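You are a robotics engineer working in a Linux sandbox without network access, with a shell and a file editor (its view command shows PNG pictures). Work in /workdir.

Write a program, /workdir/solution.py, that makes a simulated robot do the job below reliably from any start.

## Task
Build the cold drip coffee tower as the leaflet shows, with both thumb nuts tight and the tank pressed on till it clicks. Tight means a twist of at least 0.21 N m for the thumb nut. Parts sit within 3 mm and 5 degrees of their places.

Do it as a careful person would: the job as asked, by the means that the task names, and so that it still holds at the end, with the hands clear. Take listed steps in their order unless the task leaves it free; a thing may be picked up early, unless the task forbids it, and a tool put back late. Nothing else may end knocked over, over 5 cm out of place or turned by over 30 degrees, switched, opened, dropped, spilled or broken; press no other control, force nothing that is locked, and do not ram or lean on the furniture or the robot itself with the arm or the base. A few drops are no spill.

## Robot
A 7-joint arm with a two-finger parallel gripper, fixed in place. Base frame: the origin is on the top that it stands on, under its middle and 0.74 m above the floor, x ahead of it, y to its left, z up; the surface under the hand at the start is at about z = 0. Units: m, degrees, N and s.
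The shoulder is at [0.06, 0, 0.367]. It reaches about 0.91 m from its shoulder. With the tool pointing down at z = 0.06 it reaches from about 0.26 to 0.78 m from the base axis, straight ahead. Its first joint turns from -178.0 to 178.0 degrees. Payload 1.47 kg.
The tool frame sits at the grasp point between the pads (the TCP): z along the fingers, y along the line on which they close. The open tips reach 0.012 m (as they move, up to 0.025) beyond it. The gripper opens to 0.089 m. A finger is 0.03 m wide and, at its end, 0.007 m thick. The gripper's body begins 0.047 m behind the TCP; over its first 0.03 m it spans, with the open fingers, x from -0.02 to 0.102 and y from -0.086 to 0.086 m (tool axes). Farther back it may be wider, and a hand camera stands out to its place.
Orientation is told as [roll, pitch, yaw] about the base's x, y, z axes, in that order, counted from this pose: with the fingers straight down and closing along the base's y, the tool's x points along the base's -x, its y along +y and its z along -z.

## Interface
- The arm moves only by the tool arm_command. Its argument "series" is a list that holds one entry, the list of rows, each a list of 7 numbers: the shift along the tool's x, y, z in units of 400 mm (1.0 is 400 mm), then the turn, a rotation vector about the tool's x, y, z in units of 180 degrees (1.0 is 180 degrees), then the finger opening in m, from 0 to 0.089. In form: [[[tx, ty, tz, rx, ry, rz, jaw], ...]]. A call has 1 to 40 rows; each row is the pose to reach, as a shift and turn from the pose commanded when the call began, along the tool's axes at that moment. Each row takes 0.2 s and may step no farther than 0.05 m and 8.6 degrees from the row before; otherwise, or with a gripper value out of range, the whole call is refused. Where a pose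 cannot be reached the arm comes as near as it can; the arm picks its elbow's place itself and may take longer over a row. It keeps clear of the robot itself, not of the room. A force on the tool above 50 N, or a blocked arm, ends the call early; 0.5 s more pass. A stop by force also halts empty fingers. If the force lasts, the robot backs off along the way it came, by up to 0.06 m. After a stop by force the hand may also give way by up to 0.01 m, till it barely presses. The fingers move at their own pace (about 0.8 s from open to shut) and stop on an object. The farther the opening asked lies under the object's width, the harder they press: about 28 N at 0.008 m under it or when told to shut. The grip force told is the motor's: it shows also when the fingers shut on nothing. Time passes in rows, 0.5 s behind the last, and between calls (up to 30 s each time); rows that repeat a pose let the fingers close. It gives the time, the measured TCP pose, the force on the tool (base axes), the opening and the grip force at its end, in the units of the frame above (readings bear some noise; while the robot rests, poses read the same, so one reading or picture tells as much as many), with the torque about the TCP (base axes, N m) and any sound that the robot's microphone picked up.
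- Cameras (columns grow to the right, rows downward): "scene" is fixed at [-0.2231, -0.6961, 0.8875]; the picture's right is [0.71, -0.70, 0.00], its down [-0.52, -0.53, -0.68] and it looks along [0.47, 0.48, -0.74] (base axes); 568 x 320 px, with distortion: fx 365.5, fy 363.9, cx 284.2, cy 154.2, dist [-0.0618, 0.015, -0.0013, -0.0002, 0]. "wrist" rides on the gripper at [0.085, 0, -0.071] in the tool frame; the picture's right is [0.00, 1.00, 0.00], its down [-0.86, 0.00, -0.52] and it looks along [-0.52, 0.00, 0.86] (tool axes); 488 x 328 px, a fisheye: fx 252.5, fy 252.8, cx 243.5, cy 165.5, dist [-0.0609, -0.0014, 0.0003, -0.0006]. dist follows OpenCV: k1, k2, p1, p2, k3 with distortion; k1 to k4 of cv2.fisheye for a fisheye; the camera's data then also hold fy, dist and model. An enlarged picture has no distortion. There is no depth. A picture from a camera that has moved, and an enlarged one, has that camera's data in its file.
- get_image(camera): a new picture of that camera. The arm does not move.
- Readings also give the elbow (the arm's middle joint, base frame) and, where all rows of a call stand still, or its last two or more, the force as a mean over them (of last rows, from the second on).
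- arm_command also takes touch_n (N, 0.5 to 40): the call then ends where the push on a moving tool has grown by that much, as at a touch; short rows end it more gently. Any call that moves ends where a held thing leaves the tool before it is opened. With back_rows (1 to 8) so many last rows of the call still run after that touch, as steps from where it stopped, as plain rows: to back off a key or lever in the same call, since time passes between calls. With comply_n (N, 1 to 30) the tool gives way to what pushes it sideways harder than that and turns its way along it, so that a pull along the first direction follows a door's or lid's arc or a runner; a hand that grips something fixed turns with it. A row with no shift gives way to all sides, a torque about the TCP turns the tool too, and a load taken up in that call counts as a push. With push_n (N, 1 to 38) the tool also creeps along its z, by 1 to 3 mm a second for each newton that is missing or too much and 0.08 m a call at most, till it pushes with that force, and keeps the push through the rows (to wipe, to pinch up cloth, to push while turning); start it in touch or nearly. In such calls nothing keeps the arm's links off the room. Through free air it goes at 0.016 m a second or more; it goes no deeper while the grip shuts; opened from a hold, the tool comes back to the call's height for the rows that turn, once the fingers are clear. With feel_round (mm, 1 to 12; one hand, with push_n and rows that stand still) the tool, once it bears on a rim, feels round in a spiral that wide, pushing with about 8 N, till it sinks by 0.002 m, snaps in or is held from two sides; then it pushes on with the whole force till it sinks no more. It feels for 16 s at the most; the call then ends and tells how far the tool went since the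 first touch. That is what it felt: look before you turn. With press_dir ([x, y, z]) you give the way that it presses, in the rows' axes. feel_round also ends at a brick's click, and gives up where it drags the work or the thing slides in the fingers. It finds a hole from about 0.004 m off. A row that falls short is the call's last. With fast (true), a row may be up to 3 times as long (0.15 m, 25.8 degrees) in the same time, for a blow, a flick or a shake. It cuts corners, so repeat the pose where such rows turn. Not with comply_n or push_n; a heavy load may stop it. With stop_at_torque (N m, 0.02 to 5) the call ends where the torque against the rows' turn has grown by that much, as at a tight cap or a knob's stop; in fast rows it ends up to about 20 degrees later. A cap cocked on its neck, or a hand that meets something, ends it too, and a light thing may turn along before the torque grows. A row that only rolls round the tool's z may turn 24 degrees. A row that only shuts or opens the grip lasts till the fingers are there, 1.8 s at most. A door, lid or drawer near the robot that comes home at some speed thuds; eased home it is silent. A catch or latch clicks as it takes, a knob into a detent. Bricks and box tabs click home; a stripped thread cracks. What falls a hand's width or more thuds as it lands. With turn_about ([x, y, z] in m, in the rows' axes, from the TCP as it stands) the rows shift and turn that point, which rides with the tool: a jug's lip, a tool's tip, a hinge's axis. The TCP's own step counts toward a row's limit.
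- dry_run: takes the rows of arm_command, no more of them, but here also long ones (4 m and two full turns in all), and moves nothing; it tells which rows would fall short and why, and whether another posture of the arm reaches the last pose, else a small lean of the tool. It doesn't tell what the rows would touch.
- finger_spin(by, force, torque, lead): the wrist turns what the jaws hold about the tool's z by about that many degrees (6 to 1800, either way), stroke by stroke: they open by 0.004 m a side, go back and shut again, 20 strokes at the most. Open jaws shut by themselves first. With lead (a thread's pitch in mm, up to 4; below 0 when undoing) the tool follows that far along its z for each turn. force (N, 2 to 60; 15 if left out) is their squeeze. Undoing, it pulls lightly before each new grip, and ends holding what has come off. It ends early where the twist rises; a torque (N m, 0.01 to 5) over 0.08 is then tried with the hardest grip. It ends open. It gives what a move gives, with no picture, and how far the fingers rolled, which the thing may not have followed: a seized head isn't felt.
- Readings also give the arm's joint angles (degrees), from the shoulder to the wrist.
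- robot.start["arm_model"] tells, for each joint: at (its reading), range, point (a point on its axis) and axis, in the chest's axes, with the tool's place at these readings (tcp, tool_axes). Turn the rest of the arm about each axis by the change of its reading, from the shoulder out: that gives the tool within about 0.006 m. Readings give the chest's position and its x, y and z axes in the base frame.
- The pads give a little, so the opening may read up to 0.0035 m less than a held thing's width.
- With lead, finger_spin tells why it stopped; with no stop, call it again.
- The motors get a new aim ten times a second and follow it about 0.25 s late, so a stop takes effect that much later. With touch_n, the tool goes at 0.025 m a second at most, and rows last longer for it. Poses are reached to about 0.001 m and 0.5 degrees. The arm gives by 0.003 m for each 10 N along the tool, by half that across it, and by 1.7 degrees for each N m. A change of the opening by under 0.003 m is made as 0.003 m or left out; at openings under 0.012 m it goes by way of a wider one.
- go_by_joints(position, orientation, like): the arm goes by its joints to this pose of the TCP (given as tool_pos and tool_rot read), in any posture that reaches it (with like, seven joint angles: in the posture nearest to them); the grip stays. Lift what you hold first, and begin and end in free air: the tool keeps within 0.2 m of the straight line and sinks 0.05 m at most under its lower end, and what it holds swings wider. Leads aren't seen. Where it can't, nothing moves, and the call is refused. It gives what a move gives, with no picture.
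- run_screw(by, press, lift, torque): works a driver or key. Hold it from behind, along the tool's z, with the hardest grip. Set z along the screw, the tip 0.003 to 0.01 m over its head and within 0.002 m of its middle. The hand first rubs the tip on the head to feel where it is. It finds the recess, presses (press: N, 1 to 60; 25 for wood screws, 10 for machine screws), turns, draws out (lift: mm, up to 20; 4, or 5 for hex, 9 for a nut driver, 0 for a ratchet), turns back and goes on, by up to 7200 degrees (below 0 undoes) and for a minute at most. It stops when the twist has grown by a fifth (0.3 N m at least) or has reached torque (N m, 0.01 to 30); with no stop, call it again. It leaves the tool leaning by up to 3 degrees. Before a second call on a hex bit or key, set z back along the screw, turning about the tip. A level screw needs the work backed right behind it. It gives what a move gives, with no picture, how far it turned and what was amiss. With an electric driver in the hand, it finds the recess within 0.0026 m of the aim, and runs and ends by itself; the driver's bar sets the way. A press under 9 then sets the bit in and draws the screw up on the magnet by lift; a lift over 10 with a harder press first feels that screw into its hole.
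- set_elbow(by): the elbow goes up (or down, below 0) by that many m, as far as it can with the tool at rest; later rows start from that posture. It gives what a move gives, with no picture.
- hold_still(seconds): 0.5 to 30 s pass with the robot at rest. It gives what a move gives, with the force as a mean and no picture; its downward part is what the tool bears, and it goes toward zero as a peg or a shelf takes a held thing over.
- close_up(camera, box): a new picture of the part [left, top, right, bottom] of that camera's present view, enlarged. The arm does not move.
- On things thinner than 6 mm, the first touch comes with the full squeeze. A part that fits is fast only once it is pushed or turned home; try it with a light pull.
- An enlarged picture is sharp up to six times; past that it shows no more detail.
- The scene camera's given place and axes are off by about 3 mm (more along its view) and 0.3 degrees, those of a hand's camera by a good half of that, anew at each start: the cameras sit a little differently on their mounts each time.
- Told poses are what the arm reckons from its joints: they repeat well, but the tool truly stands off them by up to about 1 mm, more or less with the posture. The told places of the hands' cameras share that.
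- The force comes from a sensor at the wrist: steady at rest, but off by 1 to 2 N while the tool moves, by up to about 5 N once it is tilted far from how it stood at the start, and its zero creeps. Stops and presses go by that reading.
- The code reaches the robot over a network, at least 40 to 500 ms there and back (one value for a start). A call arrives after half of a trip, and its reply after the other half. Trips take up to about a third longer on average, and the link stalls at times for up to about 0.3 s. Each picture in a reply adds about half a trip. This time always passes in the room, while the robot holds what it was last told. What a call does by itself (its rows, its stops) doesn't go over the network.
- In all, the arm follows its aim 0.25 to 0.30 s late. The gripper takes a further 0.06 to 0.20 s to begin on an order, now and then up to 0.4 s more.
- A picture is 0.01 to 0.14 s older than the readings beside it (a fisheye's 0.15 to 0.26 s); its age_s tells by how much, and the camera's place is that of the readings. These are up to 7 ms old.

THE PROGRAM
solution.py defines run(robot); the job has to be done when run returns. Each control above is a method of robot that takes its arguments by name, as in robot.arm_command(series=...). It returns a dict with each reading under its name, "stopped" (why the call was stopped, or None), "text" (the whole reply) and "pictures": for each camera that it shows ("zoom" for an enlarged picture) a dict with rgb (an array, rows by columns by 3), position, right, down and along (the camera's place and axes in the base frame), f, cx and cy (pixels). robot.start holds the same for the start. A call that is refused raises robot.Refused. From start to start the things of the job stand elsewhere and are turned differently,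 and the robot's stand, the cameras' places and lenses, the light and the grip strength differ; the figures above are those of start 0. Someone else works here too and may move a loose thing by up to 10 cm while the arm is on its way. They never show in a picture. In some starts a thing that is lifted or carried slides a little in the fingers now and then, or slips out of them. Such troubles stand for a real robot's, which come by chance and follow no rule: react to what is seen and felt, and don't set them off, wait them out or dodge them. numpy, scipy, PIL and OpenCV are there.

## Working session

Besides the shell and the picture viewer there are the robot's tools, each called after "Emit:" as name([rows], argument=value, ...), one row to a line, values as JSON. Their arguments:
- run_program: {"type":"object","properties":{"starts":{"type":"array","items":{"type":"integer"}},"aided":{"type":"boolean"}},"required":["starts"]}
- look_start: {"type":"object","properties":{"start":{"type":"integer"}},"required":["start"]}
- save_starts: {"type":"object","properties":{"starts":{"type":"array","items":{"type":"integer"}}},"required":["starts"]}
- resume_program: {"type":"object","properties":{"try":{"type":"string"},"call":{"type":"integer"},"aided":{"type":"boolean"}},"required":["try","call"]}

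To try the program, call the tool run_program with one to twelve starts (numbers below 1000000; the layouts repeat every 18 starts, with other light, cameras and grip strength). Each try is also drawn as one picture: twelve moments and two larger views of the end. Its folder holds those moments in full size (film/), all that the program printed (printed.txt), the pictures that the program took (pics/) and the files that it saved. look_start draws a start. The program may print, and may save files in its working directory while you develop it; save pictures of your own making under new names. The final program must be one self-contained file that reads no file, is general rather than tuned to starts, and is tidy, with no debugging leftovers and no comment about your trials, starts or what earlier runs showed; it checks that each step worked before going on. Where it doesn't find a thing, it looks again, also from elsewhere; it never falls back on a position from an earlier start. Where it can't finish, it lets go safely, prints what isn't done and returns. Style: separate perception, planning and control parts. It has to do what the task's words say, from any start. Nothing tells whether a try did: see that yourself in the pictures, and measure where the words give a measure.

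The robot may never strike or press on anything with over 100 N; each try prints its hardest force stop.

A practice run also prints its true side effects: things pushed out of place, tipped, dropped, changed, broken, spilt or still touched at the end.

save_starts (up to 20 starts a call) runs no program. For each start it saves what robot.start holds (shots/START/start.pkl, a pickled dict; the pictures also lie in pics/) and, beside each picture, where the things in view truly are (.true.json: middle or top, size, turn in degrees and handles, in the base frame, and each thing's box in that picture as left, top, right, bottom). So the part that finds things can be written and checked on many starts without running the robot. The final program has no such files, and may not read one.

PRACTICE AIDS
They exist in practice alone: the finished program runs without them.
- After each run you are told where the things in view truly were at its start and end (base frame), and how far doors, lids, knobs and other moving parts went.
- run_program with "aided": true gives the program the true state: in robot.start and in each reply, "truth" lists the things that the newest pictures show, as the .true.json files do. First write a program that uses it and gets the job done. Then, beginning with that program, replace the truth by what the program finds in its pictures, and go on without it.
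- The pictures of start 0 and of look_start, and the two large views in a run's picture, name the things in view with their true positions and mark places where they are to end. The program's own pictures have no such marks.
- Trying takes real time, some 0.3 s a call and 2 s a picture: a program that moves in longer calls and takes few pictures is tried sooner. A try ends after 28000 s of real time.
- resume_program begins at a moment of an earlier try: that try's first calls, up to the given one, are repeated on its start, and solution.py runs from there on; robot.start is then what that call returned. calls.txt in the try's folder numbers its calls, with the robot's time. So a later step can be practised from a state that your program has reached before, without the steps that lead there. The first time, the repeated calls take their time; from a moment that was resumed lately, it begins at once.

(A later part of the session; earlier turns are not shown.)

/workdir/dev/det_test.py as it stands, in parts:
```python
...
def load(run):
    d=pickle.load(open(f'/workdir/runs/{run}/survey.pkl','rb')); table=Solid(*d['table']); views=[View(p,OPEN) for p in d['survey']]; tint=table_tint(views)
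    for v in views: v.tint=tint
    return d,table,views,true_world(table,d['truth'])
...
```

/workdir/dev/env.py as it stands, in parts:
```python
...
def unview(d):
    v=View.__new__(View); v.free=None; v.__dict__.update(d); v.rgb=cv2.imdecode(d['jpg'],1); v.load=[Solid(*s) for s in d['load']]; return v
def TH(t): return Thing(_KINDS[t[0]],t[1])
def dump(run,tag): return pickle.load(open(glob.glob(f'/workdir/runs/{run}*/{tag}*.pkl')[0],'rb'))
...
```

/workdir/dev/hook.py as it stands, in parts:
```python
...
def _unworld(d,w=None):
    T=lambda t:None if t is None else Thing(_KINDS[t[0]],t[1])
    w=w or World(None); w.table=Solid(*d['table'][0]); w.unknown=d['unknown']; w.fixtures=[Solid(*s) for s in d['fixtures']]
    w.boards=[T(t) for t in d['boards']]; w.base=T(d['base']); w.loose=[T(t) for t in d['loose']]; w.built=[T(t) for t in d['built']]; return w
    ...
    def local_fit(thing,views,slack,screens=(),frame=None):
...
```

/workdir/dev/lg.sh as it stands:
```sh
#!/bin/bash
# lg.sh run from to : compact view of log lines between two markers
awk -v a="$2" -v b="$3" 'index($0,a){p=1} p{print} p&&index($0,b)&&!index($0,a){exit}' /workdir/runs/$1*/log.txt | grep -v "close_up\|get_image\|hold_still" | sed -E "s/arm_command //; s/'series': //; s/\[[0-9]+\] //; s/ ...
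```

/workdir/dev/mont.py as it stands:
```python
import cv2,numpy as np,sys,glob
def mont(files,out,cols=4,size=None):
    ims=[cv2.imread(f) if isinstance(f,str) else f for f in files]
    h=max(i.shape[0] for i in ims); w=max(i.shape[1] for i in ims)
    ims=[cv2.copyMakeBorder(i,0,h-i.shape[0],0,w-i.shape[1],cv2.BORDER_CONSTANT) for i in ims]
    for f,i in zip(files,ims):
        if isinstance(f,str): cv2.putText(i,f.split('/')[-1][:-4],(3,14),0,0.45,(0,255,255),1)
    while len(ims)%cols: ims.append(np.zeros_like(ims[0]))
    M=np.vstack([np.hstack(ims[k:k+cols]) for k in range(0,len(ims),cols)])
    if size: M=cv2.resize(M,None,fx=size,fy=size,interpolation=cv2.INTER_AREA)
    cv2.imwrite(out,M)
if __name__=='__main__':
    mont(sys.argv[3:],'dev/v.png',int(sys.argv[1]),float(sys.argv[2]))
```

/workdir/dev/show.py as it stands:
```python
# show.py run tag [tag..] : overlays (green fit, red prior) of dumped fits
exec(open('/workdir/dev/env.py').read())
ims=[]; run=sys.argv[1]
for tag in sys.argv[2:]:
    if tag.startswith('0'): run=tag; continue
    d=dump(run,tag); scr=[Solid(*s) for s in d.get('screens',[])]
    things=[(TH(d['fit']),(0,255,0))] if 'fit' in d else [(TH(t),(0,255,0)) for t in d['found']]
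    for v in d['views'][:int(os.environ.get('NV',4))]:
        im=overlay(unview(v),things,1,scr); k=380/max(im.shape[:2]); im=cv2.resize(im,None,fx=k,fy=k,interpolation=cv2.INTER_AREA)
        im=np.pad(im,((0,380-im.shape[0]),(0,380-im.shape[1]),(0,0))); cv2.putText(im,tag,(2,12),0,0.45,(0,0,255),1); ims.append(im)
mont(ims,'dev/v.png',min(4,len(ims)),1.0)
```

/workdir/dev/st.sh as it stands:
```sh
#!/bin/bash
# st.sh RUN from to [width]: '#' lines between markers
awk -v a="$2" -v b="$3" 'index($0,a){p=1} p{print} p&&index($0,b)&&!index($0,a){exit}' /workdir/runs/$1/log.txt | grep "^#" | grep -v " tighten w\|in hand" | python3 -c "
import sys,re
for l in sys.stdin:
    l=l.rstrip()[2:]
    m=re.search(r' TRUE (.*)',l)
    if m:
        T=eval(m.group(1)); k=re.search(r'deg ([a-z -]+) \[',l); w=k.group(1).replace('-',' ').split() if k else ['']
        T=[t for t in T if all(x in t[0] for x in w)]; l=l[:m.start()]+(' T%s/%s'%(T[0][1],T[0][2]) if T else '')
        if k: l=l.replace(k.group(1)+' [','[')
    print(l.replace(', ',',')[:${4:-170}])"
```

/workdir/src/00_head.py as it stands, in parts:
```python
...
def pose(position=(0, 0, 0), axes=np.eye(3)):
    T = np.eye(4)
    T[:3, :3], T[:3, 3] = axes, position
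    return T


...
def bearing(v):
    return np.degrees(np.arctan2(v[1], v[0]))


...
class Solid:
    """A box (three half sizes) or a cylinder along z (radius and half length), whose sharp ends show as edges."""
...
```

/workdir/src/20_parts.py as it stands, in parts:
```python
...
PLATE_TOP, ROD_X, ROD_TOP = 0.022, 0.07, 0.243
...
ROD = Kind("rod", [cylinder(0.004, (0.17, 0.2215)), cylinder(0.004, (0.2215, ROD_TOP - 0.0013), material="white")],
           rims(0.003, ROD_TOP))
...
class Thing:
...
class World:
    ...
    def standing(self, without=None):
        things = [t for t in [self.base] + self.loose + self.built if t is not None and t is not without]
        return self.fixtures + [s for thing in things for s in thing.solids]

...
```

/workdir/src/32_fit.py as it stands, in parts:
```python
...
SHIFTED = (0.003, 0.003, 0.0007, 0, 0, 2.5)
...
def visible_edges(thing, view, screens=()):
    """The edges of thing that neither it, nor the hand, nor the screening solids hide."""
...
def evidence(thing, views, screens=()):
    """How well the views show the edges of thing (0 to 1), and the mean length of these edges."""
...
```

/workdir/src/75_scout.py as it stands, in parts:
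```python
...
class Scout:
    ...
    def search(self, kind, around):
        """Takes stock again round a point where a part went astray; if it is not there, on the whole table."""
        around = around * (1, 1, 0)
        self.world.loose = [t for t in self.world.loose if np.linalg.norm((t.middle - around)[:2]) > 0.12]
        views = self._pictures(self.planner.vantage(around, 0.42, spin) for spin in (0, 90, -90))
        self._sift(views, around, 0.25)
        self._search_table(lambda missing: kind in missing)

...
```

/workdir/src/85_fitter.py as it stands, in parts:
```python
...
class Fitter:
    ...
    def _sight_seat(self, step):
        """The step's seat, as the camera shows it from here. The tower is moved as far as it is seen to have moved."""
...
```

```bash
cd /workdir && for r in 021_start94 021_start104 023_start121; do echo == $r; dev/st.sh $r "STEP 3" "STEP 4" 150 | grep -v "_sight w\|guess\|identify"; done
```

```text
== 021_start94
=== STEP 3 wide-hole shelf call 229
move 1.4s wide-hole shelf [169.6,2.0,25.1] t0.0 y96.2 hold 7 room 10.6 spot None
d050 _gripped w1.04 ev0.73 len0.75 d [0.2,-0.8,-0.0] 1.1deg [170.2,1.2,29.7] t15.0 y95.3  T[0.169,0.002,0.029]/13
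d051 check w1.15 ev0.76 len0.75 d [-0.1,-0.4,-0.3] 0.0deg [200.0,1.4,149.4] t15.0 y95.3  T[0.199,0.003,0.149]/13
d052 check w1.24 ev0.86 len0.74 d [-0.6,0.8,-1.3] 0.1deg [199.5,2.5,148.4] t15.0 y95.3  T[0.199,0.003,0.149]/13
d053 _sight_seat w1.27 ev0.90 len0.08 d [0.0,0.1,-0.1] 0.1deg [249.2,-276.0,121.7] t0.0 y92.6 
d054 check REJECT ev0.54 len0.74 d [0.0,0.0,0.0] 0.0deg [209.2,-278.6,277.6] t0.2 y-87.4  T[0.21,-0.278,0.279]/0
d055 check REJECT ev0.54 len0.74 d [0.0,0.0,0.0] 0.0deg [209.2,-278.6,277.6] t0.2 y-87.4  T[0.21,-0.278,0.279]/0
insert False [-1.2,-2.1,112.8]
d056 _sight_seat w1.15 ev0.85 len0.08 d [0.1,-0.3,-0.2] 0.1deg [249.3,-276.3,121.5] t0.0 y92.7 
d057 check REJECT ev0.38 len0.74 d [0.0,0.0,0.0] 0.0deg [209.6,-278.5,277.9] t0.1 y-87.4  T[0.21,-0.278,0.281]/2
d058 check REJECT ev0.38 len0.74 d [0.0,0.0,0.0] 0.0deg [209.6,-278.5,277.9] t0.1 y-87.4  T[0.21,-0.278,0.281]/2
insert False [-1.2,-2.0,112.8]
RECOVER Trouble the wide-hole shelf does not go onto its seat
d059 check REJECT ev0.27 len0.72 d [0.0,0.0,0.0] 0.0deg [39.7,-460.2,125.0] t0.1 y-2.4  T[0.04,-0.46,0.128]/1
d060 check REJECT ev0.27 len0.72 d [0.0,0.0,0.0] 0.0deg [39.7,-460.2,125.0] t0.1 y-2.4  T[0.04,-0.46,0.128]/1
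move 0.1s wide-hole shelf [40.0,-460.0,5.6] t0.0 y-2.5 hold 0 room 60.0 spot None
d063 _gripped w1.32 ev0.90 len0.72 d [0.1,0.6,-0.0] 0.0deg [39.6,-459.6,5.0] t0.0 y171.2  T[0.04,-0.46,0.005]/0
d064 check w1.23 ev0.81 len0.72 d [0.0,-0.2,-0.1] 0.0deg [39.8,-459.1,124.7] t0.0 y171.2  T[0.04,-0.459,0.125]/0
d065 check w1.25 ev0.83 len0.72 d [-0.1,-0.0,-0.4] 0.0deg [39.6,-459.0,124.4] t0.0 y171.2  T[0.04,-0.459,0.125]/0
d066 _sight_seat w1.29 ev0.84 len0.08 d [0.3,0.4,-0.4] 0.3deg [249.6,-275.9,121.3] t0.0 y92.4 
d067 check w1.24 ev0.88 len0.72 d [0.1,-0.2,-0.1] 0.0deg [289.2,-274.2,277.9] t0.2 y92.6  T[0.289,-0.273,0.278]/0
d068 check w1.27 ev0.90 len0.72 d [0.2,0.4,-0.8] 0.0deg [289.3,-273.7,277.2] t0.2 y92.6  T[0.289,-0.273,0.278]/0
insert True [-0.4,-0.3,-0.0]
d069 sits_right w1.07 ev0.83 len0.75 d [-0.7,0.3,-0.7] 0.0deg [248.9,-275.6,131.2] t0.0 y92.4  T[0.249,-0.276,0.132]/0
=== STEP 4 grounds cup call 509
== 021_start104
=== STEP 3 wide-hole shelf call 251
move 0.2s wide-hole shelf [303.9,114.3,24.4] t0.0 y15.4 hold 0 room 50.0 spot None
d060 _gripped w1.25 ev0.88 len0.72 d [0.2,-0.5,-0.0] 0.8deg [304.1,113.9,25.0] t0.0 y16.2  T[0.304,0.114,0.025]/0
d061 check w1.23 ev0.90 len0.72 d [-0.1,0.0,-0.1] 0.0deg [303.9,114.5,144.7] t0.0 y16.2  T[0.304,0.115,0.145]/0
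d062 check w1.26 ev0.92 len0.72 d [0.4,-0.1,-0.8] 0.1deg [304.4,114.4,144.1] t0.1 y16.2  T[0.304,0.115,0.145]/0
d063 _sight_seat w1.34 ev0.91 len0.08 d [-0.0,0.1,-0.7] 0.4deg [215.2,-161.0,120.7] t0.0 y50.1 
d064 check REJECT ev0.48 len0.72 d [0.0,0.0,0.0] 0.0deg [186.1,-134.7,277.5] t0.0 y-130.3  T[0.186,-0.135,0.277]/0
d065 check REJECT ev0.48 len0.72 d [0.0,0.0,0.0] 0.0deg [186.1,-134.7,277.5] t0.0 y-130.3  T[0.186,-0.135,0.277]/0
insert False [2.4,-1.3,102.5]
d066 _sight_seat w1.45 ev0.97 len0.08 d [0.1,0.1,0.4] 0.0deg [215.3,-160.9,121.8] t0.0 y50.1 
d067 check REJECT ev0.38 len0.73 d [0.0,0.0,0.0] 0.0deg [186.1,-134.9,277.3] t0.3 y-130.4  T[0.186,-0.135,0.281]/10
d068 check REJECT ev0.38 len0.73 d [0.0,0.0,0.0] 0.0deg [186.1,-134.9,277.3] t0.3 y-130.4  T[0.186,-0.135,0.281]/10
insert False [-2.1,0.3,114.5]
RECOVER Trouble the wide-hole shelf does not go onto its seat
d069 check REJECT ev0.29 len0.71 d [0.0,0.0,0.0] 0.0deg [280.3,300.6,125.3] t0.1 y-36.5  T[0.281,0.3,0.127]/2
d070 check REJECT ev0.29 len0.71 d [0.0,0.0,0.0] 0.0deg [280.3,300.6,125.3] t0.1 y-36.5  T[0.281,0.3,0.127]/2
move 0.2s wide-hole shelf [280.0,300.0,5.5] t0.0 y-36.3 hold 0 room 60.0 spot None
d073 _gripped w1.33 ev0.91 len0.72 d [-0.7,-0.3,-0.0] 0.4deg [280.3,300.0,5.0] t0.0 y-30.4  T[0.281,0.3,0.005]/0
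d074 check w1.32 ev0.90 len0.72 d [-0.1,0.0,-0.1] 0.0deg [280.0,299.9,124.7] t0.0 y-30.5  T[0.28,0.3,0.125]/0
d075 check w1.35 ev0.92 len0.72 d [0.2,-0.3,-0.6] 0.1deg [280.3,299.6,124.1] t0.1 y-30.5  T[0.28,0.3,0.125]/0
d076 _sight_seat w1.40 ev0.92 len0.08 d [-0.1,-0.1,-0.1] 0.0deg [215.1,-161.0,121.3] t0.0 y50.2 
d077 check w1.22 ev0.91 len0.72 d [-0.0,0.1,-0.0] 0.0deg [185.2,-134.9,277.7] t0.3 y-130.0  T[0.185,-0.135,0.278]/0
d078 check w1.21 ev0.90 len0.72 d [-0.4,-0.2,-0.5] 0.0deg [184.8,-135.2,277.2] t0.3 y-130.0  T[0.185,-0.135,0.278]/0
insert True [-1.0,0.3,-0.5]
d079 sits_right w1.11 ev0.85 len0.72 d [-0.9,-0.8,-1.4] 0.2deg [214.3,-161.7,130.4] t0.0 y50.0  T[0.215,-0.161,0.132]/0
=== STEP 4 grounds cup call 476
== 023_start121
=== STEP 3 wide-hole shelf call 212
move 2.3s wide-hole shelf [163.5,166.8,25.0] t0.0 y94.0 hold 11 room 8.7 spot None
d057 _gripped REJECT ev0.40 len0.73 d [0.0,0.0,0.0] 0.0deg [165.4,168.7,35.5] t22.0 y94.2  T[0.164,0.169,0.025]/1
d058 _fit_slid REJECT ev0.40 len0.73 d [0.0,0.0,0.0] 0.0deg [165.4,168.7,35.5] t22.0 y94.2  T[0.164,0.169,0.025]/1
d059 _fit_held REJECT ev0.33 len0.73 d [0.0,0.0,0.0] 0.0deg [180.9,193.7,155.7] t22.0 y94.2  T[0.18,0.194,0.146]/1
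d060 _fit_slid REJECT ev0.33 len0.73 d [0.0,0.0,0.0] 0.0deg [180.9,193.7,155.7] t22.0 y94.2  T[0.18,0.194,0.146]/1
d061 _fit_held REJECT ev0.33 len0.73 d [0.0,0.0,0.0] 0.0deg [180.9,193.7,155.7] t22.0 y94.2  T[0.18,0.194,0.146]/1
d062 check REJECT ev0.33 len0.73 d [0.0,0.0,0.0] 0.0deg [180.9,193.7,155.7] t22.0 y94.2  T[0.18,0.194,0.146]/1
d063 _sight_seat w1.44 ev0.96 len0.07 d [0.0,-0.2,-0.3] 0.1deg [259.6,-65.6,121.1] t0.0 y78.9 
d064 _fit_held REJECT ev0.38 len0.73 d [0.0,0.0,0.0] 0.0deg [220.8,-57.6,277.3] t0.0 y-101.1  T[0.219,-0.057,0.268]/21
d065 _fit_slid REJECT ev0.38 len0.73 d [0.0,0.0,0.0] 0.0deg [220.8,-57.6,277.3] t0.0 y-101.1  T[0.219,-0.057,0.268]/21
d066 _fit_held REJECT ev0.38 len0.73 d [0.0,0.0,0.0] 0.0deg [220.8,-57.6,277.3] t0.0 y-101.1  T[0.219,-0.057,0.268]/21
d067 check REJECT ev0.38 len0.73 d [0.0,0.0,0.0] 0.0deg [220.8,-57.6,277.3] t0.0 y-101.1  T[0.219,-0.057,0.268]/21
insert False [0.5,0.4,106.8]
d068 _sight_seat w1.37 ev0.90 len0.07 d [0.2,0.5,-0.9] 0.3deg [259.8,-65.1,120.5] t0.0 y78.6 
d069 _fit_held REJECT ev0.36 len0.69 d [0.0,0.0,0.0] 0.0deg [219.9,-57.6,277.7] t0.2 y-101.2  T[0.219,-0.057,0.277]/8
d070 _fit_slid w1.28 ev0.94 len0.70 d [-1.6,0.4,-1.7] 8.2deg [218.4,-57.2,275.9] t8.2 y-102.9  T[0.219,-0.057,0.277]/8
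d071 _fit_held REJECT ev0.36 len0.69 d [0.0,0.0,0.0] 0.0deg [219.9,-57.6,277.7] t0.2 y-101.2  T[0.219,-0.057,0.277]/8
RECOVER Trouble the wide-hole shelf has slid in the fingers
d072 _fit_held w1.42 ev0.95 len0.70 d [-0.2,-0.0,0.0] 0.0deg [0.6,-499.4,125.7] t0.2 y-6.8  T[0.0,-0.5,0.127]/1
d073 _fit_slid w1.41 ev0.95 len0.70 d [-0.3,-0.0,0.3] 0.3deg [0.5,-499.4,125.9] t0.3 y-6.8  T[0.0,-0.5,0.127]/1
d074 _fit_held REJECT ev0.36 len0.68 d [0.0,0.0,0.0] 0.0deg [1.4,-497.7,127.3] t8.2 y-5.5  T[0.0,-0.5,0.127]/1
move 0.2s wide-hole shelf [0.0,-500.0,10.8] t0.0 y-6.8 hold 0 room 60.0 spot None
d075 _sight REJECT ev0.44 len0.93 d [0.0,0.0,0.0] 0.0deg [0.0,-500.0,10.8] t0.0 y173.2  T[0.0,-0.501,0.005]/0
RECOVER Astray the wide-hole shelf is not where it was
move 0.2s wide-hole shelf [-0.9,-499.7,5.0] t0.0 y172.7 hold 0 room 60.0 spot None
d080 _gripped w1.25 ev0.84 len0.74 d [0.2,0.5,-0.0] 0.7deg [-0.3,-499.8,5.0] t0.0 y173.6  T[-0.001,-0.501,0.005]/0
d081 _fit_slid w1.35 ev0.92 len0.72 d [-0.3,0.3,-1.2] 0.6deg [-0.6,-499.5,3.8] t0.6 y173.7  T[-0.001,-0.501,0.005]/0
d082 _fit_held w1.29 ev0.85 len0.74 d [-0.1,-0.2,-0.0] 0.0deg [-0.4,-499.7,124.8] t0.0 y173.5  T[-0.001,-0.5,0.125]/0
d083 _fit_slid w1.32 ev0.88 len0.73 d [-0.3,0.1,-1.0] 0.6deg [-0.6,-499.4,123.8] t0.6 y173.8  T[-0.001,-0.5,0.125]/0
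d084 _fit_held w1.34 ev0.89 len0.72 d [-0.1,-0.0,0.0] 0.1deg [-0.7,-499.2,123.6] t0.6 y173.8  T[-0.001,-0.5,0.125]/0
d085 _sight_seat w1.45 ev0.97 len0.07 d [-0.0,-0.3,-0.1] 0.2deg [259.8,-65.4,121.2] t0.0 y78.7 
d086 _fit_held w1.20 ev0.83 len0.73 d [-0.3,0.1,-0.0] 0.2deg [297.8,-73.9,277.5] t0.1 y78.7  T[0.298,-0.074,0.277]/0
d087 _fit_slid w1.25 ev0.87 len0.72 d [0.3,0.3,-1.1] 0.2deg [298.4,-73.6,276.5] t0.2 y78.5  T[0.298,-0.074,0.277]/0
d088 _fit_held w1.26 ev0.88 len0.72 d [-0.0,0.0,-0.0] 0.1deg [298.4,-73.6,276.3] t0.6 y78.5  T[0.298,-0.074,0.277]/0
insert True [0.3,-0.1,0.5]
d089 sits_right w1.06 ev0.80 len0.76 d [-0.1,0.6,-0.8] 0.4deg [259.7,-64.8,130.9] t0.0 y78.3  T[0.26,-0.065,0.132]/0
=== STEP 4 grounds cup call 331
```

```bash
cd /workdir && for r in runs/021_* runs/023_*; do echo "== $(basename $r)"; dev/lg.sh $(basename $r) "STEP 3" "STEP 4" 200 | grep -A1 -m1 "rows->\[[-0-9.]*,[-0-9.]*,12,.*touch_n': 4" | sed -E "s/^[0-9]+ //; s/'//g" | cut -c1-150; done
```

```text
== 021_start100
{9 rows->[0.1,-0,12,0,0,0,3.5],touch_n: 4} 508.9 [0.2207,0.2182,0.2629] [0,-0.1,102.1] [0.3,0.5,-0.7] [-0.07,0.03,0] 0.0147 27.9 
{3 rows->[0.5,-0.2,102,0,0,0,3.5],touch_n: 6} 513.8 [0.2209,0.2184,0.1617] [0,-0.1,102.1] [0.3,0.6,-0.5] [-0.08,0.01,0.02] 0.0147 28.2 
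== 021_start101
{9 rows->[-0,0,12,0,0,0,3.5],touch_n: 4} 541.8 [0.1269,-0.2491,0.2637] [-0.1,0.1,139] [-0.8,1.4,-0.1] [0.05,0.15,-0.08] 0.0148 28.0 
{3 rows->[-0.2,0,102,0,0,0,3.5],touch_n: 6} 543.5 [0.1268,-0.249,0.2468] [0,0.3,139.1] [0.6,0.2,-0.9] [0.02,0.12,-0.03] 0.0148 28.2 stopped in row 1: 
== 021_start102
{9 rows->[0.4,0,12,0,0,0,3.5],touch_n: 4} 561.6 [0.2927,-0.1857,0.2651] [-0.1,-2,-91.4] [1.1,0.8,-0.2] [-0.08,0.15,-0.01] 0.0148 27.7 stopped in row 9
{3 rows->[0.1,0,3.6,0,0,0,3.5],touch_n: 8} 562.9 [0.2926,-0.1856,0.2626] [0.1,-1.8,-91.1] [3.2,2.7,0.3] [-0.03,0.08,0.2] 0.0148 27.7 
== 021_start104
{9 rows->[-0,0,12,0,0,0,3.5],touch_n: 4} 490.5 [0.2317,-0.1755,0.2685] [-0.2,0.1,-130.7] [0.4,0.3,0.7] [-0.07,0.04,-0.01] 0.0149 26.3 stopped in row 7
{5 rows->[-0,0,7,0,0,0,3.5],touch_n: 8} 492.2 [0.232,-0.1758,0.2684] [-0.2,0.1,-130.6] [0.6,0.4,0.5] [-0.08,0.05,-0.01] 0.0149 27.7 stopped in row 4: 
== 021_start106
{9 rows->[-0,0,12,0,0,0,3.5],touch_n: 4} 631.1 [0.3458,0.1495,0.2608] [0,0.2,-174.1] [0,0.3,0.1] [-0.05,-0.01,0.01] 0.0149 27.8 
{3 rows->[-0.3,0,102,0,0,0,3.5],touch_n: 6} 636.1 [0.3455,0.1493,0.1587] [0,0.2,-174.1] [0,0.2,0.2] [-0.02,-0.01,0] 0.0149 27.7 
== 021_start107
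{9 rows->[0,-0,12,0,0,0,3.5],touch_n: 4} 380.0 [0.1967,-0.1887,0.2617] [0.1,-0.2,-104.5] [0.2,0.5,-0.4] [-0.08,0.03,0.01] 0.0148 28.1 
{3 rows->[0.2,-0.1,102,0,0,0,3.5],touch_n: 6} 384.8 [0.1964,-0.1884,0.1601] [0.1,-0.2,-104.5] [0.1,0.4,0.1] [-0.05,-0.01,0.02] 0.0148 27.5 
== 021_start92
{9 rows->[0,0,12,0,0,0,3.5],touch_n: 4} 460.5 [0.2588,-0.1031,0.263] [-0.2,-0.3,52.1] [0.3,-0.1,-0.5] [0.03,0.05,0.01] 0.0147 27.3 
{3 rows->[0.4,0.3,102,0,0,0,3.5],touch_n: 6} 465.4 [0.2589,-0.1028,0.1607] [-0.2,-0.4,52.1] [0.4,-0.4,-0.4] [0.05,0.05,-0.01] 0.0147 28.6 
== 021_start94
{9 rows->[-0,0,12,0,0,0,3.5],touch_n: 4} 388.6 [0.2283,-0.2776,0.2664] [0.1,0.1,-86.2] [0.1,-0.5,0.3] [0.14,0.04,0.02] 0.0148 27.8 stopped in row 9: T
{3 rows->[-0,0,4.1,0,0,0,3.5],touch_n: 8} 390.2 [0.2284,-0.2778,0.2662] [0.1,0,-86.3] [0,-0.3,0.5] [0.05,0.03,0] 0.0144 27.9 stopped in row 3: TOUCH
== 021_start95
{9 rows->[0,-0,12,0,0,0,3.5],touch_n: 4} 380.9 [0.2482,-0.1525,0.2618] [0,0,-103.6] [-0.1,-0.3,-0.1] [0,0.04,0.04] 0.0148 26.7 
{3 rows->[0.1,-0.3,102,0,0,0,3.5],touch_n: 6} 385.6 [0.2485,-0.1525,0.1602] [0.1,-0.1,-103.5] [0.4,-0.3,-0.3] [0,0.04,0.02] 0.0148 27.1 
== 021_start96
{9 rows->[-0.1,-0,12,0,0,0,3.5],touch_n: 4} 592.0 [0.2363,-0.2794,0.2616] [-0.1,0.2,-87.3] [0.2,0.5,0] [-0.08,0.03,-0.03] 0.015 27.1 
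{3 rows->[-0.5,-0.1,102,0,0,0,3.5],touch_n: 6} 596.9 [0.236,-0.2791,0.1592] [-0.1,0.2,-87.4] [-0.1,0.4,0] [-0.07,-0.03,-0.02] 0.015 27.7 
== 021_start98
{9 rows->[0,0,12,0,0,0,3.5],touch_n: 4} 513.7 [0.3027,0.042,0.2592] [-0.1,-0.2,-83.2] [-0.2,-0.1,0.5] [0.03,-0.05,-0.01] 0.0147 27.3 
{3 rows->[0.2,0.2,102,0,0,0,3.5],touch_n: 6} 518.6 [0.3025,0.042,0.1575] [-0.1,-0.2,-83.2] [-0.2,0,0.4] [0.03,-0.06,0] 0.0147 27.0 
== 021_start99
{9 rows->[-0,0,12,0,0,0,3.5],touch_n: 4} 377.3 [0.2406,-0.2013,0.2616] [-0.2,0.2,130.1] [0.2,0.2,0.1] [0.03,0,-0.02] 0.0147 27.5 
{3 rows->[-0.1,0.4,102,0,0,0,3.5],touch_n: 6} 382.1 [0.2406,-0.2013,0.1685] [-0.3,0.1,130] [0.8,0.5,-0.2] [0.01,-0.06,-0.05] 0.0147 27.8 stopped in ro
== 023_start108
{9 rows->[-0,-0,12,0,0,0,3.5],touch_n: 4} 789.9 [0.291,-0.158,0.262] [0.1,0.1,-174.2] [-0.7,-0.2,-0.3] [0.02,-0.12,-0.01] 0.0149 26.4 
{3 rows->[-0.3,-0,102,0,0,0,3.5],touch_n: 6} 794.9 [0.2902,-0.158,0.1599] [0.1,0.2,-174.2] [-0.3,-0.1,-0.4] [-0.01,-0.14,-0.01] 0.0149 26.9 
== 023_start109
{9 rows->[-0,0.1,12,0,0,0,3.5],touch_n: 4} 499.0 [0.2466,-0.2531,0.2614] [-0.3,0.2,-88] [0,0.2,0] [-0.07,-0.05,0] 0.0148 27.7 
{3 rows->[-0.3,0.5,102,0,0,0,3.5],touch_n: 6} 503.7 [0.2467,-0.2533,0.1594] [-0.3,0.2,-88] [0.3,0.2,-0.1] [-0.06,-0.01,0.02] 0.0148 27.9 
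== 023_start110
{9 rows->[-0,0,12,0,0,0,3.5],touch_n: 4} 496.0 [0.2941,-0.1287,0.2672] [-0.3,0.3,-127.2] [-0.6,0.1,-0.3] [-0.01,-0.08,0] 0.0148 27.8 stopped in row 9:
{3 rows->[-0,0,3.5,0,0,0,3.5],touch_n: 8} 497.3 [0.2943,-0.1286,0.2636] [-0.3,0.3,-127.2] [-0.2,0.2,0.2] [-0.02,-0.04,0.01] 0.0148 28.3 
== 023_start111
== 023_start113
{9 rows->[-0.8,0.3,12,0,0,0,3.5],touch_n: 4} 395.6 [0.2918,-0.1636,0.2678] [-1.2,3.5,76.3] [-0.2,-0.1,-0.2] [0.02,-0.03,0] 0.0152 28.3 stopped in row 
{3 rows->[-0.2,0.1,3.6,0,0,0,3.5],touch_n: 8} 396.8 [0.2919,-0.1633,0.2658] [-1.2,3.6,76.3] [-2.1,3.6,3.7] [0.13,0.08,-0.02] 0.0152 28.3 
== 023_start115
== 023_start117
{9 rows->[-0,0,12,0,0,0,3.5],touch_n: 4} 386.9 [0.2407,-0.2005,0.2632] [-0.1,0,132.4] [0.3,0.1,0] [-0.02,0.06,0.01] 0.0147 27.6 
{3 rows->[-0.1,0.3,102,0,0,0,3.5],touch_n: 6} 391.6 [0.2407,-0.2008,0.1615] [-0.1,0.1,132.3] [0.2,-0.1,0.1] [0,0.05,0.01] 0.0147 28.2 
== 023_start119
{9 rows->[0,-0,12,0,0,0,3.5],touch_n: 4} 411.7 [0.1254,-0.2468,0.2638] [0.3,-0.3,138.3] [0.2,-0.4,0] [0.04,0.04,0] 0.0147 27.9 
{3 rows->[0.2,-0.3,102,0,0,0,3.5],touch_n: 6} 416.4 [0.1256,-0.2469,0.1621] [0.2,-0.2,138.2] [0.4,-0.7,-0.2] [0.02,0.03,0] 0.0147 27.6 
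== 023_start121
{9 rows->[-0,0,12,0,0,0,3.5],touch_n: 4} 369.6 [0.2371,-0.0609,0.2611] [-0.1,0,-101.2] [-0.3,-0.1,-0.5] [0.01,-0.05,0.01] 0.0153 27.3 stopped in row 9
{4 rows->[-0,0,4.9,0,0,0,3.5],touch_n: 8} 371.0 [0.2374,-0.061,0.2584] [0.1,-0.4,-101.2] [-2.4,1.1,3.5] [-0.15,-0.12,0.01] 0.0153 27.0 
== 023_start122
{9 rows->[-0,0.3,12,0,0,0,3.5],touch_n: 4} 493.7 [0.2325,-0.176,0.2661] [-1.6,-0.2,-128.8] [1.2,0.5,2.6] [-0.1,0.14,0] 0.0147 27.8 
{3 rows->[-0.1,2.6,102,0,0,0,3.5],touch_n: 6} 495.1 [0.2323,-0.1756,0.2576] [-1.8,-0.1,-128.9] [0,0.7,-0.5] [-0.01,-0.02,-0.01] 0.0155 28.3 stopped in
== 023_start123
{9 rows->[-0,-0.2,12,0,0,0,3.5],touch_n: 4} 551.7 [0.2556,-0.0857,0.2627] [1,0.4,-97.9] [-0.4,0.3,-0.3] [-0.09,-0.11,0.02] 0.0147 27.6 
{3 rows->[-0.4,-1.9,102,0,0,0,3.5],touch_n: 6} 556.5 [0.2554,-0.0856,0.1611] [1.1,0.4,-97.8] [0.1,0.2,-0.3] [-0.11,-0.08,0.03] 0.0147 27.6 
== 023_start124
```

```bash
cd /workdir && dev/st.sh 023_start122 "calib" "STEP 3" 150 | grep "calib\|_sight_seat\|insert\|sits_right\|STEP"; python3 dev/show.py 023_start122 d071 d072 d073 d068 d069; grep -n "base" runs/023_start122/*.txt | grep -v log.txt | head -5 | cut -c1-400
```

```text
calib [0.3394 1.3786 1.9105] [-0.2728  0.1909  0.0987] base [214.6,-161.0,121.6] t0.0 y49.9
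=== STEP 0 long sleeve call 98
d030 _sight_seat w1.38 ev0.90 len0.24 d [-0.8,-0.1,-0.2] 0.2deg [213.8,-161.1,121.4] t0.0 y50.1 
d031 _sight_seat w1.39 ev0.90 len0.13 d [0.0,-0.0,0.1] 0.0deg rod [168.9,-214.8,121.5] t0.0 y50.1
insert True [-0.2,0.4,-0.4]
d035 sits_right w1.19 ev0.93 len0.27 d [-0.3,-0.6,-0.4] 0.0deg [168.7,-215.4,74.1] t0.0 y50.1  T[0.169,-0.215,0.075]/0
=== STEP 1 long sleeve call 162
d042 _sight_seat w1.33 ev0.88 len0.19 d [-0.7,-0.1,0.2] 0.5deg [213.1,-161.2,121.8] t0.0 y50.7 
d043 _sight_seat w1.36 ev0.91 len0.08 d [-0.1,-0.0,-0.2] 0.0deg rod [257.4,-107.1,121.7] t0.0 y50.7
insert True [0.3,0.1,-0.8]
d047 sits_right w1.13 ev0.88 len0.27 d [0.8,0.5,-0.6] 0.0deg [258.1,-106.6,74.1] t0.0 y50.7  T[0.258,-0.106,0.075]/0
=== STEP 2 carafe call 202
d058 _sight_seat w1.43 ev0.95 len0.12 d [0.5,0.6,-0.3] 0.3deg [213.5,-160.6,121.3] t0.0 y50.4 
insert True [-0.2,-0.1,-0.2]
d062 sits_right w0.81 ev0.77 len0.65 d [-0.4,0.3,-0.5] 0.7deg [213.2,-160.4,58.7] t0.7 y50.4  T[0.213,-0.161,0.059]/0
d063 sits_right w0.86 ev0.81 len0.65 d [-0.5,0.8,-1.3] 0.2deg [213.0,-159.8,57.9] t0.2 y50.4  T[0.213,-0.161,0.059]/0
=== STEP 3 wide-hole shelf call 264
```

View /workdir/dev/v.png

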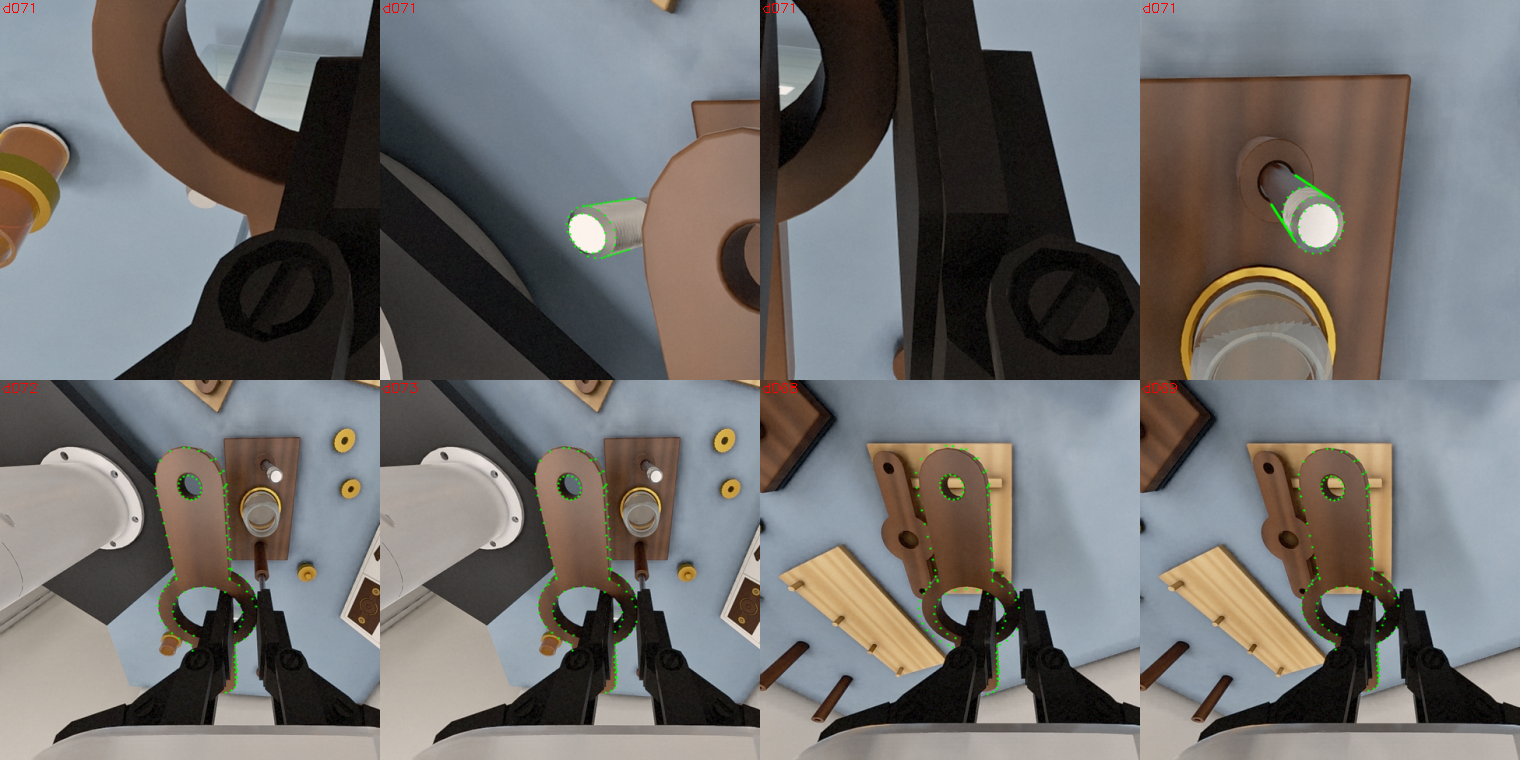

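```bash
cd /workdir && for s in 3 8; do for r in runs/021_* runs/023_*; do awk -v a="=== STEP $s " -v b="=== STEP $((s+1)) " 'index($0,a){p=1} index($0,b){p=0} p' $r/log.txt | grep -m1 "_sight_seat" | sed -E "s/.*len([0-9.]+) d (\[[^]]*\]) ([0-9.]+)deg.*/\1:\3/" | tr '\n' ' '; done; echo; done; cat src/40_camera.py; sed -n 1,60p src/30_view.py
```

```text
0.07:0.0 0.05:0.6 0.10:0.1 0.08:0.4 0.08:0.1 0.08:0.3 0.09:0.0 0.08:0.1 0.07:0.3 0.07:0.1 0.08:0.1 0.07:0.1 0.07:0.1 0.07:0.1 0.08:0.0 0.09:0.6 0.08:0.1 0.06:0.2 0.07:0.1 0.07:1.5 0.08:0.3 
0.08:0.0 0.08:0.4 0.07:0.0 0.08:0.1 0.08:0.1 0.08:0.1 0.08:0.4 0.08:0.0 0.08:0.1 0.08:0.1 0.08:0.1 0.08:0.0 0.08:0.1 0.07:0.1 0.08:0.0 0.08:0.0 0.08:0.2 0.08:0.0 


class Camera:
    """Takes pictures with the wrist camera, and knows how it truly sits on the hand."""

    def __init__(self, robot, arm):
        self.robot, self.arm = robot, arm
        self.lens = View(robot.start["pictures"]["wrist"])
        self.mount, self.error, self.tint = inverse(arm.at) @ self.lens.told, np.eye(4), None

    def _view(self, picture, load=()):
        view = View(picture, self.arm.opening).mount(self.error)
        view.tint, view.load = self.tint, list(load)
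        self.arm.at = view.told @ inverse(self.mount)
        return view

    def learn_tint(self, views):
        self.tint = table_tint(views)
        for view in views:
            view.tint = self.tint

    def whole(self):
        self.arm.rest()
        return self._view(self.robot.get_image(camera="wrist")["pictures"]["wrist"])

    def sees(self, points):
        """Which of the points lie in the present view."""
        self.lens.at = self.arm.at @ self.mount @ self.error
        return self.lens.inside(points)

    def shows_well(self, thing, screens):
        """Whether thing is near, in full view, and seen from above but not straight down."""
        if not self.sees(thing.skin(0.03)).all():
            return False
        sight = thing.middle - self.lens.eye
        hand = [s.moved(self.arm.at).grown(0.006, 0.006) for s in finger_solids(self.arm.opening) + palm_solids()[:1]]
        return (np.linalg.norm(sight) < 0.45 and angle_between(sight, -Z) > 12 and angle_between(sight, self.lens.at[:3, 2]) < 30
                and not any(hidden(point, self.lens.eye, screens + hand) for point in (thing.middle, thing.at[:3, 3] + Z * 0.004)))

    def zoom(self, points, margin, load=()):
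        """An enlarged picture of the points, with a margin round them; None if too few of them are in view."""
        self.arm.rest()
        points = np.atleast_2d(points)
        seen = self.sees(points)
        if seen.mean() < 0.25:
            return None
        pixels = self.lens.project(points[seen])
        rim = margin * self.lens.focal[0] / np.linalg.norm(points[seen] - self.lens.eye, axis=1).min()
        middle, half = (pixels.min(0) + pixels.max(0)) / 2, np.maximum(np.ptp(pixels, axis=0) / 2 + rim, 40)
        corners = np.clip([middle - half, middle + half], 0, self.lens.size)
        return self._view(self.robot.close_up(camera="wrist", box=corners.ravel().tolist())["pictures"]["zoom"], load)

# ======================================================================================
# Perception: pictures
# ======================================================================================

class View:
    """A picture with its camera. For the wrist camera, opening tells where the fingers hide the view.

    Load are the solids of a part in the hand. Free, if set, marks the pixels that known things don't account for."""

    def __init__(self, picture, opening=None):
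        self.rgb = picture["rgb"]
        self.size = np.array(self.rgb.shape[1::-1])
        self.focal = np.array([picture["f"], picture.get("fy", picture["f"])])
        self.centre = np.array([picture["cx"], picture["cy"]])
        self.lens, self.bend = picture.get("model"), picture.get("dist")
        axes = np.column_stack([picture["right"], picture["down"], picture["along"]])
        self.told = pose(picture["position"], Rotation.from_matrix(axes).as_matrix())
        self.at = self.told
        self.opening, self.load, self.tint, self.free = opening, [], None, None

    def mount(self, error):
        """Puts the camera where it truly sits; error is its pose in the frame that the robot tells."""
        self.at = self.told @ error
        return self

    @cached_property
    def levels(self):
        """Log brightness, in which shade changes differences little."""
        return np.log(self.rgb.astype(np.float32) + 6)

    @cached_property
    def materials(self):
        return materials(self, self.tint)

    @property
    def tool(self):
        return self.told @ inverse(CAMERA)

    @property
    def eye(self):
        return self.at[:3, 3]

    def project(self, points):
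        p = (points - self.eye) @ self.at[:3, :3]
        if self.lens == "fisheye":
            r = np.hypot(p[..., 0], p[..., 1]) + 1e-9
            t = np.arctan2(r, p[..., 2])
            k, t2 = self.bend, np.minimum(t * t, 2.0)
            xy = p[..., :2] * (t * (1 + t2 * (k[0] + t2 * (k[1] + t2 * (k[2] + t2 * k[3])))) / r)[..., None]
        else:
            xy = p[..., :2] / np.maximum(p[..., 2:], 1e-4)
            if self.bend is not None:
                r2 = np.minimum((xy * xy).sum(-1, keepdims=True), 4.0)
                xy = xy * (1 + r2 * (self.bend[0] + r2 * self.bend[1]))
        return self.centre + self.focal * xy

    def sample(self, image, pixels):
        """The image's values at these pixels, zero outside."""
        flat = np.clip(pixels.reshape(-1, 2), -10, 4000).astype(np.float32)
```

```bash
cd /workdir && export OMP_NUM_THREADS=1 OPENBLAS_NUM_THREADS=1 && cat > /tmp/t6.py <<'EOF'
exec(open('/workdir/dev/env.py').read())
import re,time
for run in sorted(glob.glob('runs/023_*'))+sorted(glob.glob('runs/021_*'))[:6]:
    L=open(run+'/log.txt').read()
    for s in (3,8):
        m=re.search(r'=== STEP %d .*?# (d\d+) _sight_seat.*?# (d\d+) (_fit_held|check)'%s,L,re.S)
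        if not m or not os.path.exists(run+'/state%02d.pkl'%s): continue
        st=pickle.load(open(run+'/state%02d.pkl'%s,'rb')); w=_unworld(st['world'])
        a=dump(run[5:],m.group(1)); b=dump(run[5:],m.group(2))
        rods=TH(a['fit']); scr=[Solid(*x) for x in a['screens']]
        n=[sum(len(visible_edges(Thing(ROD,rods.at@pose(X*x)),unview(v),scr).points) for v in a['views']) for x in (-ROD_X,ROD_X)]
        v=unview(b['views'][0]); v.load=TH(b['fit']).solids
        t=time.time(); seen,wv=local_fit(w.base,[v],SHIFTED,w.standing(w.base))
        print(run[5:],s,n,'prior %.2f rods %.2f'%(bearing(w.base.at[:3,0]),bearing(rods.at[:3,0])),'plate',None if seen is None else '%.2f'%bearing(seen.at[:3,0]),'w%.2f'%wv,'ev%.2f len%.2f'%evidence(seen or w.base,[v],w.standing(w.base)),None if seen is None else np.round((seen.middle-rods.middle)*1000,1),'%.1fs'%(time.time()-t))
EOF
python3 /tmp/t6.py
```

```text
023_start108 3 [0, 236] prior 7.14 rods 7.08 plate 7.21 w1.37 ev0.91 len1.34 [-0.1 -0.8  0.8] 0.3s
023_start108 8 [56, 215] prior 7.10 rods 7.02 plate 6.76 w1.13 ev0.68 len0.74 [-0.3 -0.3  0. ] 0.2s
023_start109 3 [4, 248] prior 91.72 rods 91.84 plate 91.92 w1.36 ev0.91 len0.94 [ 0.1  0.3 -0.7] 0.2s
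023_start109 8 [210, 60] prior 91.76 rods 91.75 plate 91.87 w1.26 ev0.81 len0.76 [ 0.1  0.2 -0.3] 0.2s
023_start110 3 [13, 248] prior 51.64 rods 51.69 plate 51.80 w1.35 ev0.90 len1.34 [ 0.7  0.  -0.8] 0.3s
023_start113 3 [278, 13] prior 75.41 rods 76.03 plate 76.06 w1.34 ev0.90 len0.99 [ 0.4 -0.2  0.3] 0.2s
023_start113 8 [109, 27] prior 75.39 rods 75.34 plate 75.40 w1.28 ev0.82 len0.70 [ 0.1  0.  -0.3] 0.2s
023_start117 3 [259, 1] prior 132.25 rods 132.16 plate 132.28 w1.39 ev0.92 len1.36 [ 0.1 -0.2 -0.6] 0.3s
023_start117 8 [214, 36] prior 132.29 rods 132.23 plate 132.32 w1.35 ev0.89 len0.70 [ 0.4 -0.   0.1] 0.2s
023_start119 3 [93, 13] prior 138.34 rods 138.13 plate 138.16 w1.36 ev0.90 len0.98 [-0.6 -0.1 -0.2] 0.2s
023_start119 8 [214, 50] prior 138.23 rods 138.22 plate 138.12 w1.22 ev0.76 len0.72 [-0.9  0.1 -0.6] 0.2s
023_start121 3 [0, 245] prior 78.93 rods 78.86 plate 78.78 w1.38 ev0.93 len0.89 [ 0.1  0.2 -0.5] 0.2s
023_start121 8 [214, 59] prior 78.74 rods 78.77 plate 78.70 w1.24 ev0.79 len0.74 [-0.3  0.2 -0.4] 0.2s
023_start122 3 [0, 236] prior 50.38 rods 51.85 plate 50.53 w1.37 ev0.91 len1.36 [-1.1  0.6 -0.1] 0.2s
023_start123 3 [0, 265] prior 81.74 rods 81.47 plate 81.74 w1.37 ev0.92 len0.88 [-0.7  0.2  0.9] 0.2s
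023_start123 8 [214, 62] prior 81.84 rods 81.68 plate 81.75 w1.32 ev0.87 len0.70 [ 0.  -0.1 -0.2] 0.2s
023_start124 3 [0, 137] prior 5.50 rods 5.63 plate 5.75 w1.28 ev0.91 len0.18 [-0.1  0.  -9.9] 0.2s
023_start124 8 [55, 214] prior 5.37 rods 5.42 plate 5.52 w1.32 ev0.86 len0.75 [0.1 0.2 0.1] 0.2s
021_start100 3 [250, 5] prior 101.89 rods 101.87 plate 101.93 w1.38 ev0.93 len1.35 [ 0.2 -0.2 -0.5] 0.2s
021_start100 8 [63, 212] prior 101.88 rods 101.91 plate 101.97 w1.26 ev0.81 len0.77 [-0.2 -0.   0.1] 0.2s
021_start101 3 [88, 0] prior 138.91 rods 139.49 plate 138.78 w1.38 ev0.92 len0.88 [0.7 0.1 0.1] 0.2s
021_start101 8 [214, 38] prior 138.54 rods 138.89 plate 139.03 w1.27 ev0.81 len0.70 [ 0.1  0.  -0. ] 0.2s
021_start102 3 [0, 171] prior 89.18 rods 89.12 plate 88.99 w1.36 ev0.91 len1.37 [ 0.   0.5 -0.2] 0.2s
021_start102 8 [214, 36] prior 89.13 rods 89.09 plate 89.11 w1.26 ev0.81 len0.70 [ 0.3 -0.2 -0. ] 0.2s
021_start104 3 [0, 256] prior 49.72 rods 50.10 plate 49.73 w1.37 ev0.91 len1.35 [-0.4 -0.2  0.6] 0.3s
021_start104 8 [218, 48] prior 49.69 rods 49.59 plate 49.43 w1.22 ev0.78 len0.75 [ 0.  -0.  -0.1] 0.2s
021_start106 3 [4, 253] prior 5.99 rods 5.88 plate 5.99 w1.37 ev0.91 len1.35 [ 0.1 -0.2  0.2] 0.2s
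021_start107 3 [10, 262] prior 75.82 rods 76.08 plate 76.27 w1.36 ev0.89 len1.34 [ 0.6 -0.2  0.1] 0.2s
021_start107 8 [218, 54] prior 76.03 rods 76.14 plate 76.12 w1.16 ev0.73 len0.72 [-0.3  0.7 -0.5] 0.2s
```

```bash
cd /workdir && grep -h " check REJECT" runs/023_*/log.txt | sed -E 's/.*deg ([a-z -]+) \[.*/\1/' | sort | uniq -c; grep -h "# in hand" runs/023_*/log.txt | wc -l; grep -h "RECOVER" runs/023_*/log.txt | sed -E 's/^# RECOVER //' | cut -c1-100 | sort | uniq -c | sort -rn; cat dev/ed.py; cat dev/plan_test.py
```

```text
      2 wide-hole shelf
352
     27 Trouble forced drop
     10 Astray the hand cannot get at the long sleeve
      8 Trouble the wide-hole shelf is not to be found
      7 Astray the hand met something on its way to the short sleeve
      5 Astray the wide-hole shelf is not where it was
      2 Trouble the wide-hole shelf has slid in the fingers
      2 Astray the short sleeve is not where it was
      1 Trouble the wide-hole shelf does not go onto its seat
      1 Trouble the short sleeve has slid in the fingers
      1 Trouble the arm was stopped: the held thing left the tool; the commanded pose is now the measured on
      1 Trouble the arm was stopped: stopped in row 1: the held thing left the tool; the commanded pose is n
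      1 Astray the small-hole shelf is not where it was
      1 Astray the hand met something on its way to the carafe
      1 Astray the fingers did not close on the short sleeve
      1 Astray the fingers did not close on the collar
def edit(path,*pairs):
    s=open(path).read()
    for a,b in pairs:
        assert s.count(a)==1,(path,a,s.count(a))
        s=s.replace(a,b)
    open(path,'w').write(s)
def cut(path,a,b,new):
    s=open(path).read(); i=s.index(a); j=len(s) if b is None else s.index(b,i)
    open(path,'w').write(s[:i]+new+s[j:])
exec(open('/workdir/dev/env.py').read())
import json,time,re
def world_of(i):
    s=start(i); P=s['pictures']; table=find_table([View(P['scene']),View(P['wrist'],OPEN)]); seen={}
    for cam in ['scene','wrist']:
        for th in json.load(open(f'shots/{i}/pics/000_{cam}.true.json'))['things']: seen[(th['name'],tuple(th['centre']))]=th
    for f in sorted(glob.glob('runs/*/survey.pkl')):
        if int(f.split('start')[1].split('/')[0])%18==i:
            for th in pickle.load(open(f,'rb'))['truth']:
                if th['name'] in ('leaflet','parts board') or not any(k[0]==th['name'] and np.linalg.norm(np.subtract(k[1],th['centre']))<0.01 for k in seen): seen[(th['name'],tuple(th['centre']))]=th
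    w=true_world(table,seen.values()); w.unknown=0.09; return s,w
def play(name,s,w):
    pl=Planner(Kinematics(s),w); q=np.array(s['joint angles']); out=[]; t0=time.time()
    for step in STEPS[len(w.built):]:
        kind=step.kind; seat=step.seat(w.mate(step))
        try:
            for n in range(4):
                c=[t for t in w.loose if t.kind is kind]
                if not c: break
                m=pl.move(c,seat); th=m.thing; k=_hs(m)
                r1=pl.route(q,m.pick.joints,hand_points(m.pick.jaw)[::3]); w.loose.remove(th)
                place=pl.place(th,seat,m.hold.shut,TOWER_TOP) if m.spot is None else pl.place(th,m.spot,m.hold.shut,SPOT_TOP)
                r2=pl.route(m.pick.joints,place.joints,load_points(th.kind,m.hold.shut)); q=place.joints
                out.append('%s%s h%s %.0f/%.0f'%(th.kind.name[:7],'' if m.spot is None else '*',k,m.pick.room*1000,place.room*1000))
                if m.spot is None: break
                w.loose.append(Thing(th.kind,m.spot))
        except Trouble as e: out.append('!!! %s: %s'%(kind.name,e))
        w.built.append(Thing(kind,seat))
    print(name,'%.0fs'%(time.time()-t0),' | '.join(x for x in out if os.environ.get('ALL') or '*' in x or '!!!' in x or not ' h0' in x or re.search(r' h\d+ [0-5]/|/[0-4]$',x)),flush=True)
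def one(a):
    if a.isdigit(): play(a,*world_of(int(a)))
    else: d=pickle.load(open(a,'rb')); play(a,d['start'],_unworld(d['world']))
if __name__=='__main__':
    from multiprocessing import Pool
    with Pool(2) as p: p.map(one,sys.argv[1:],1)
```

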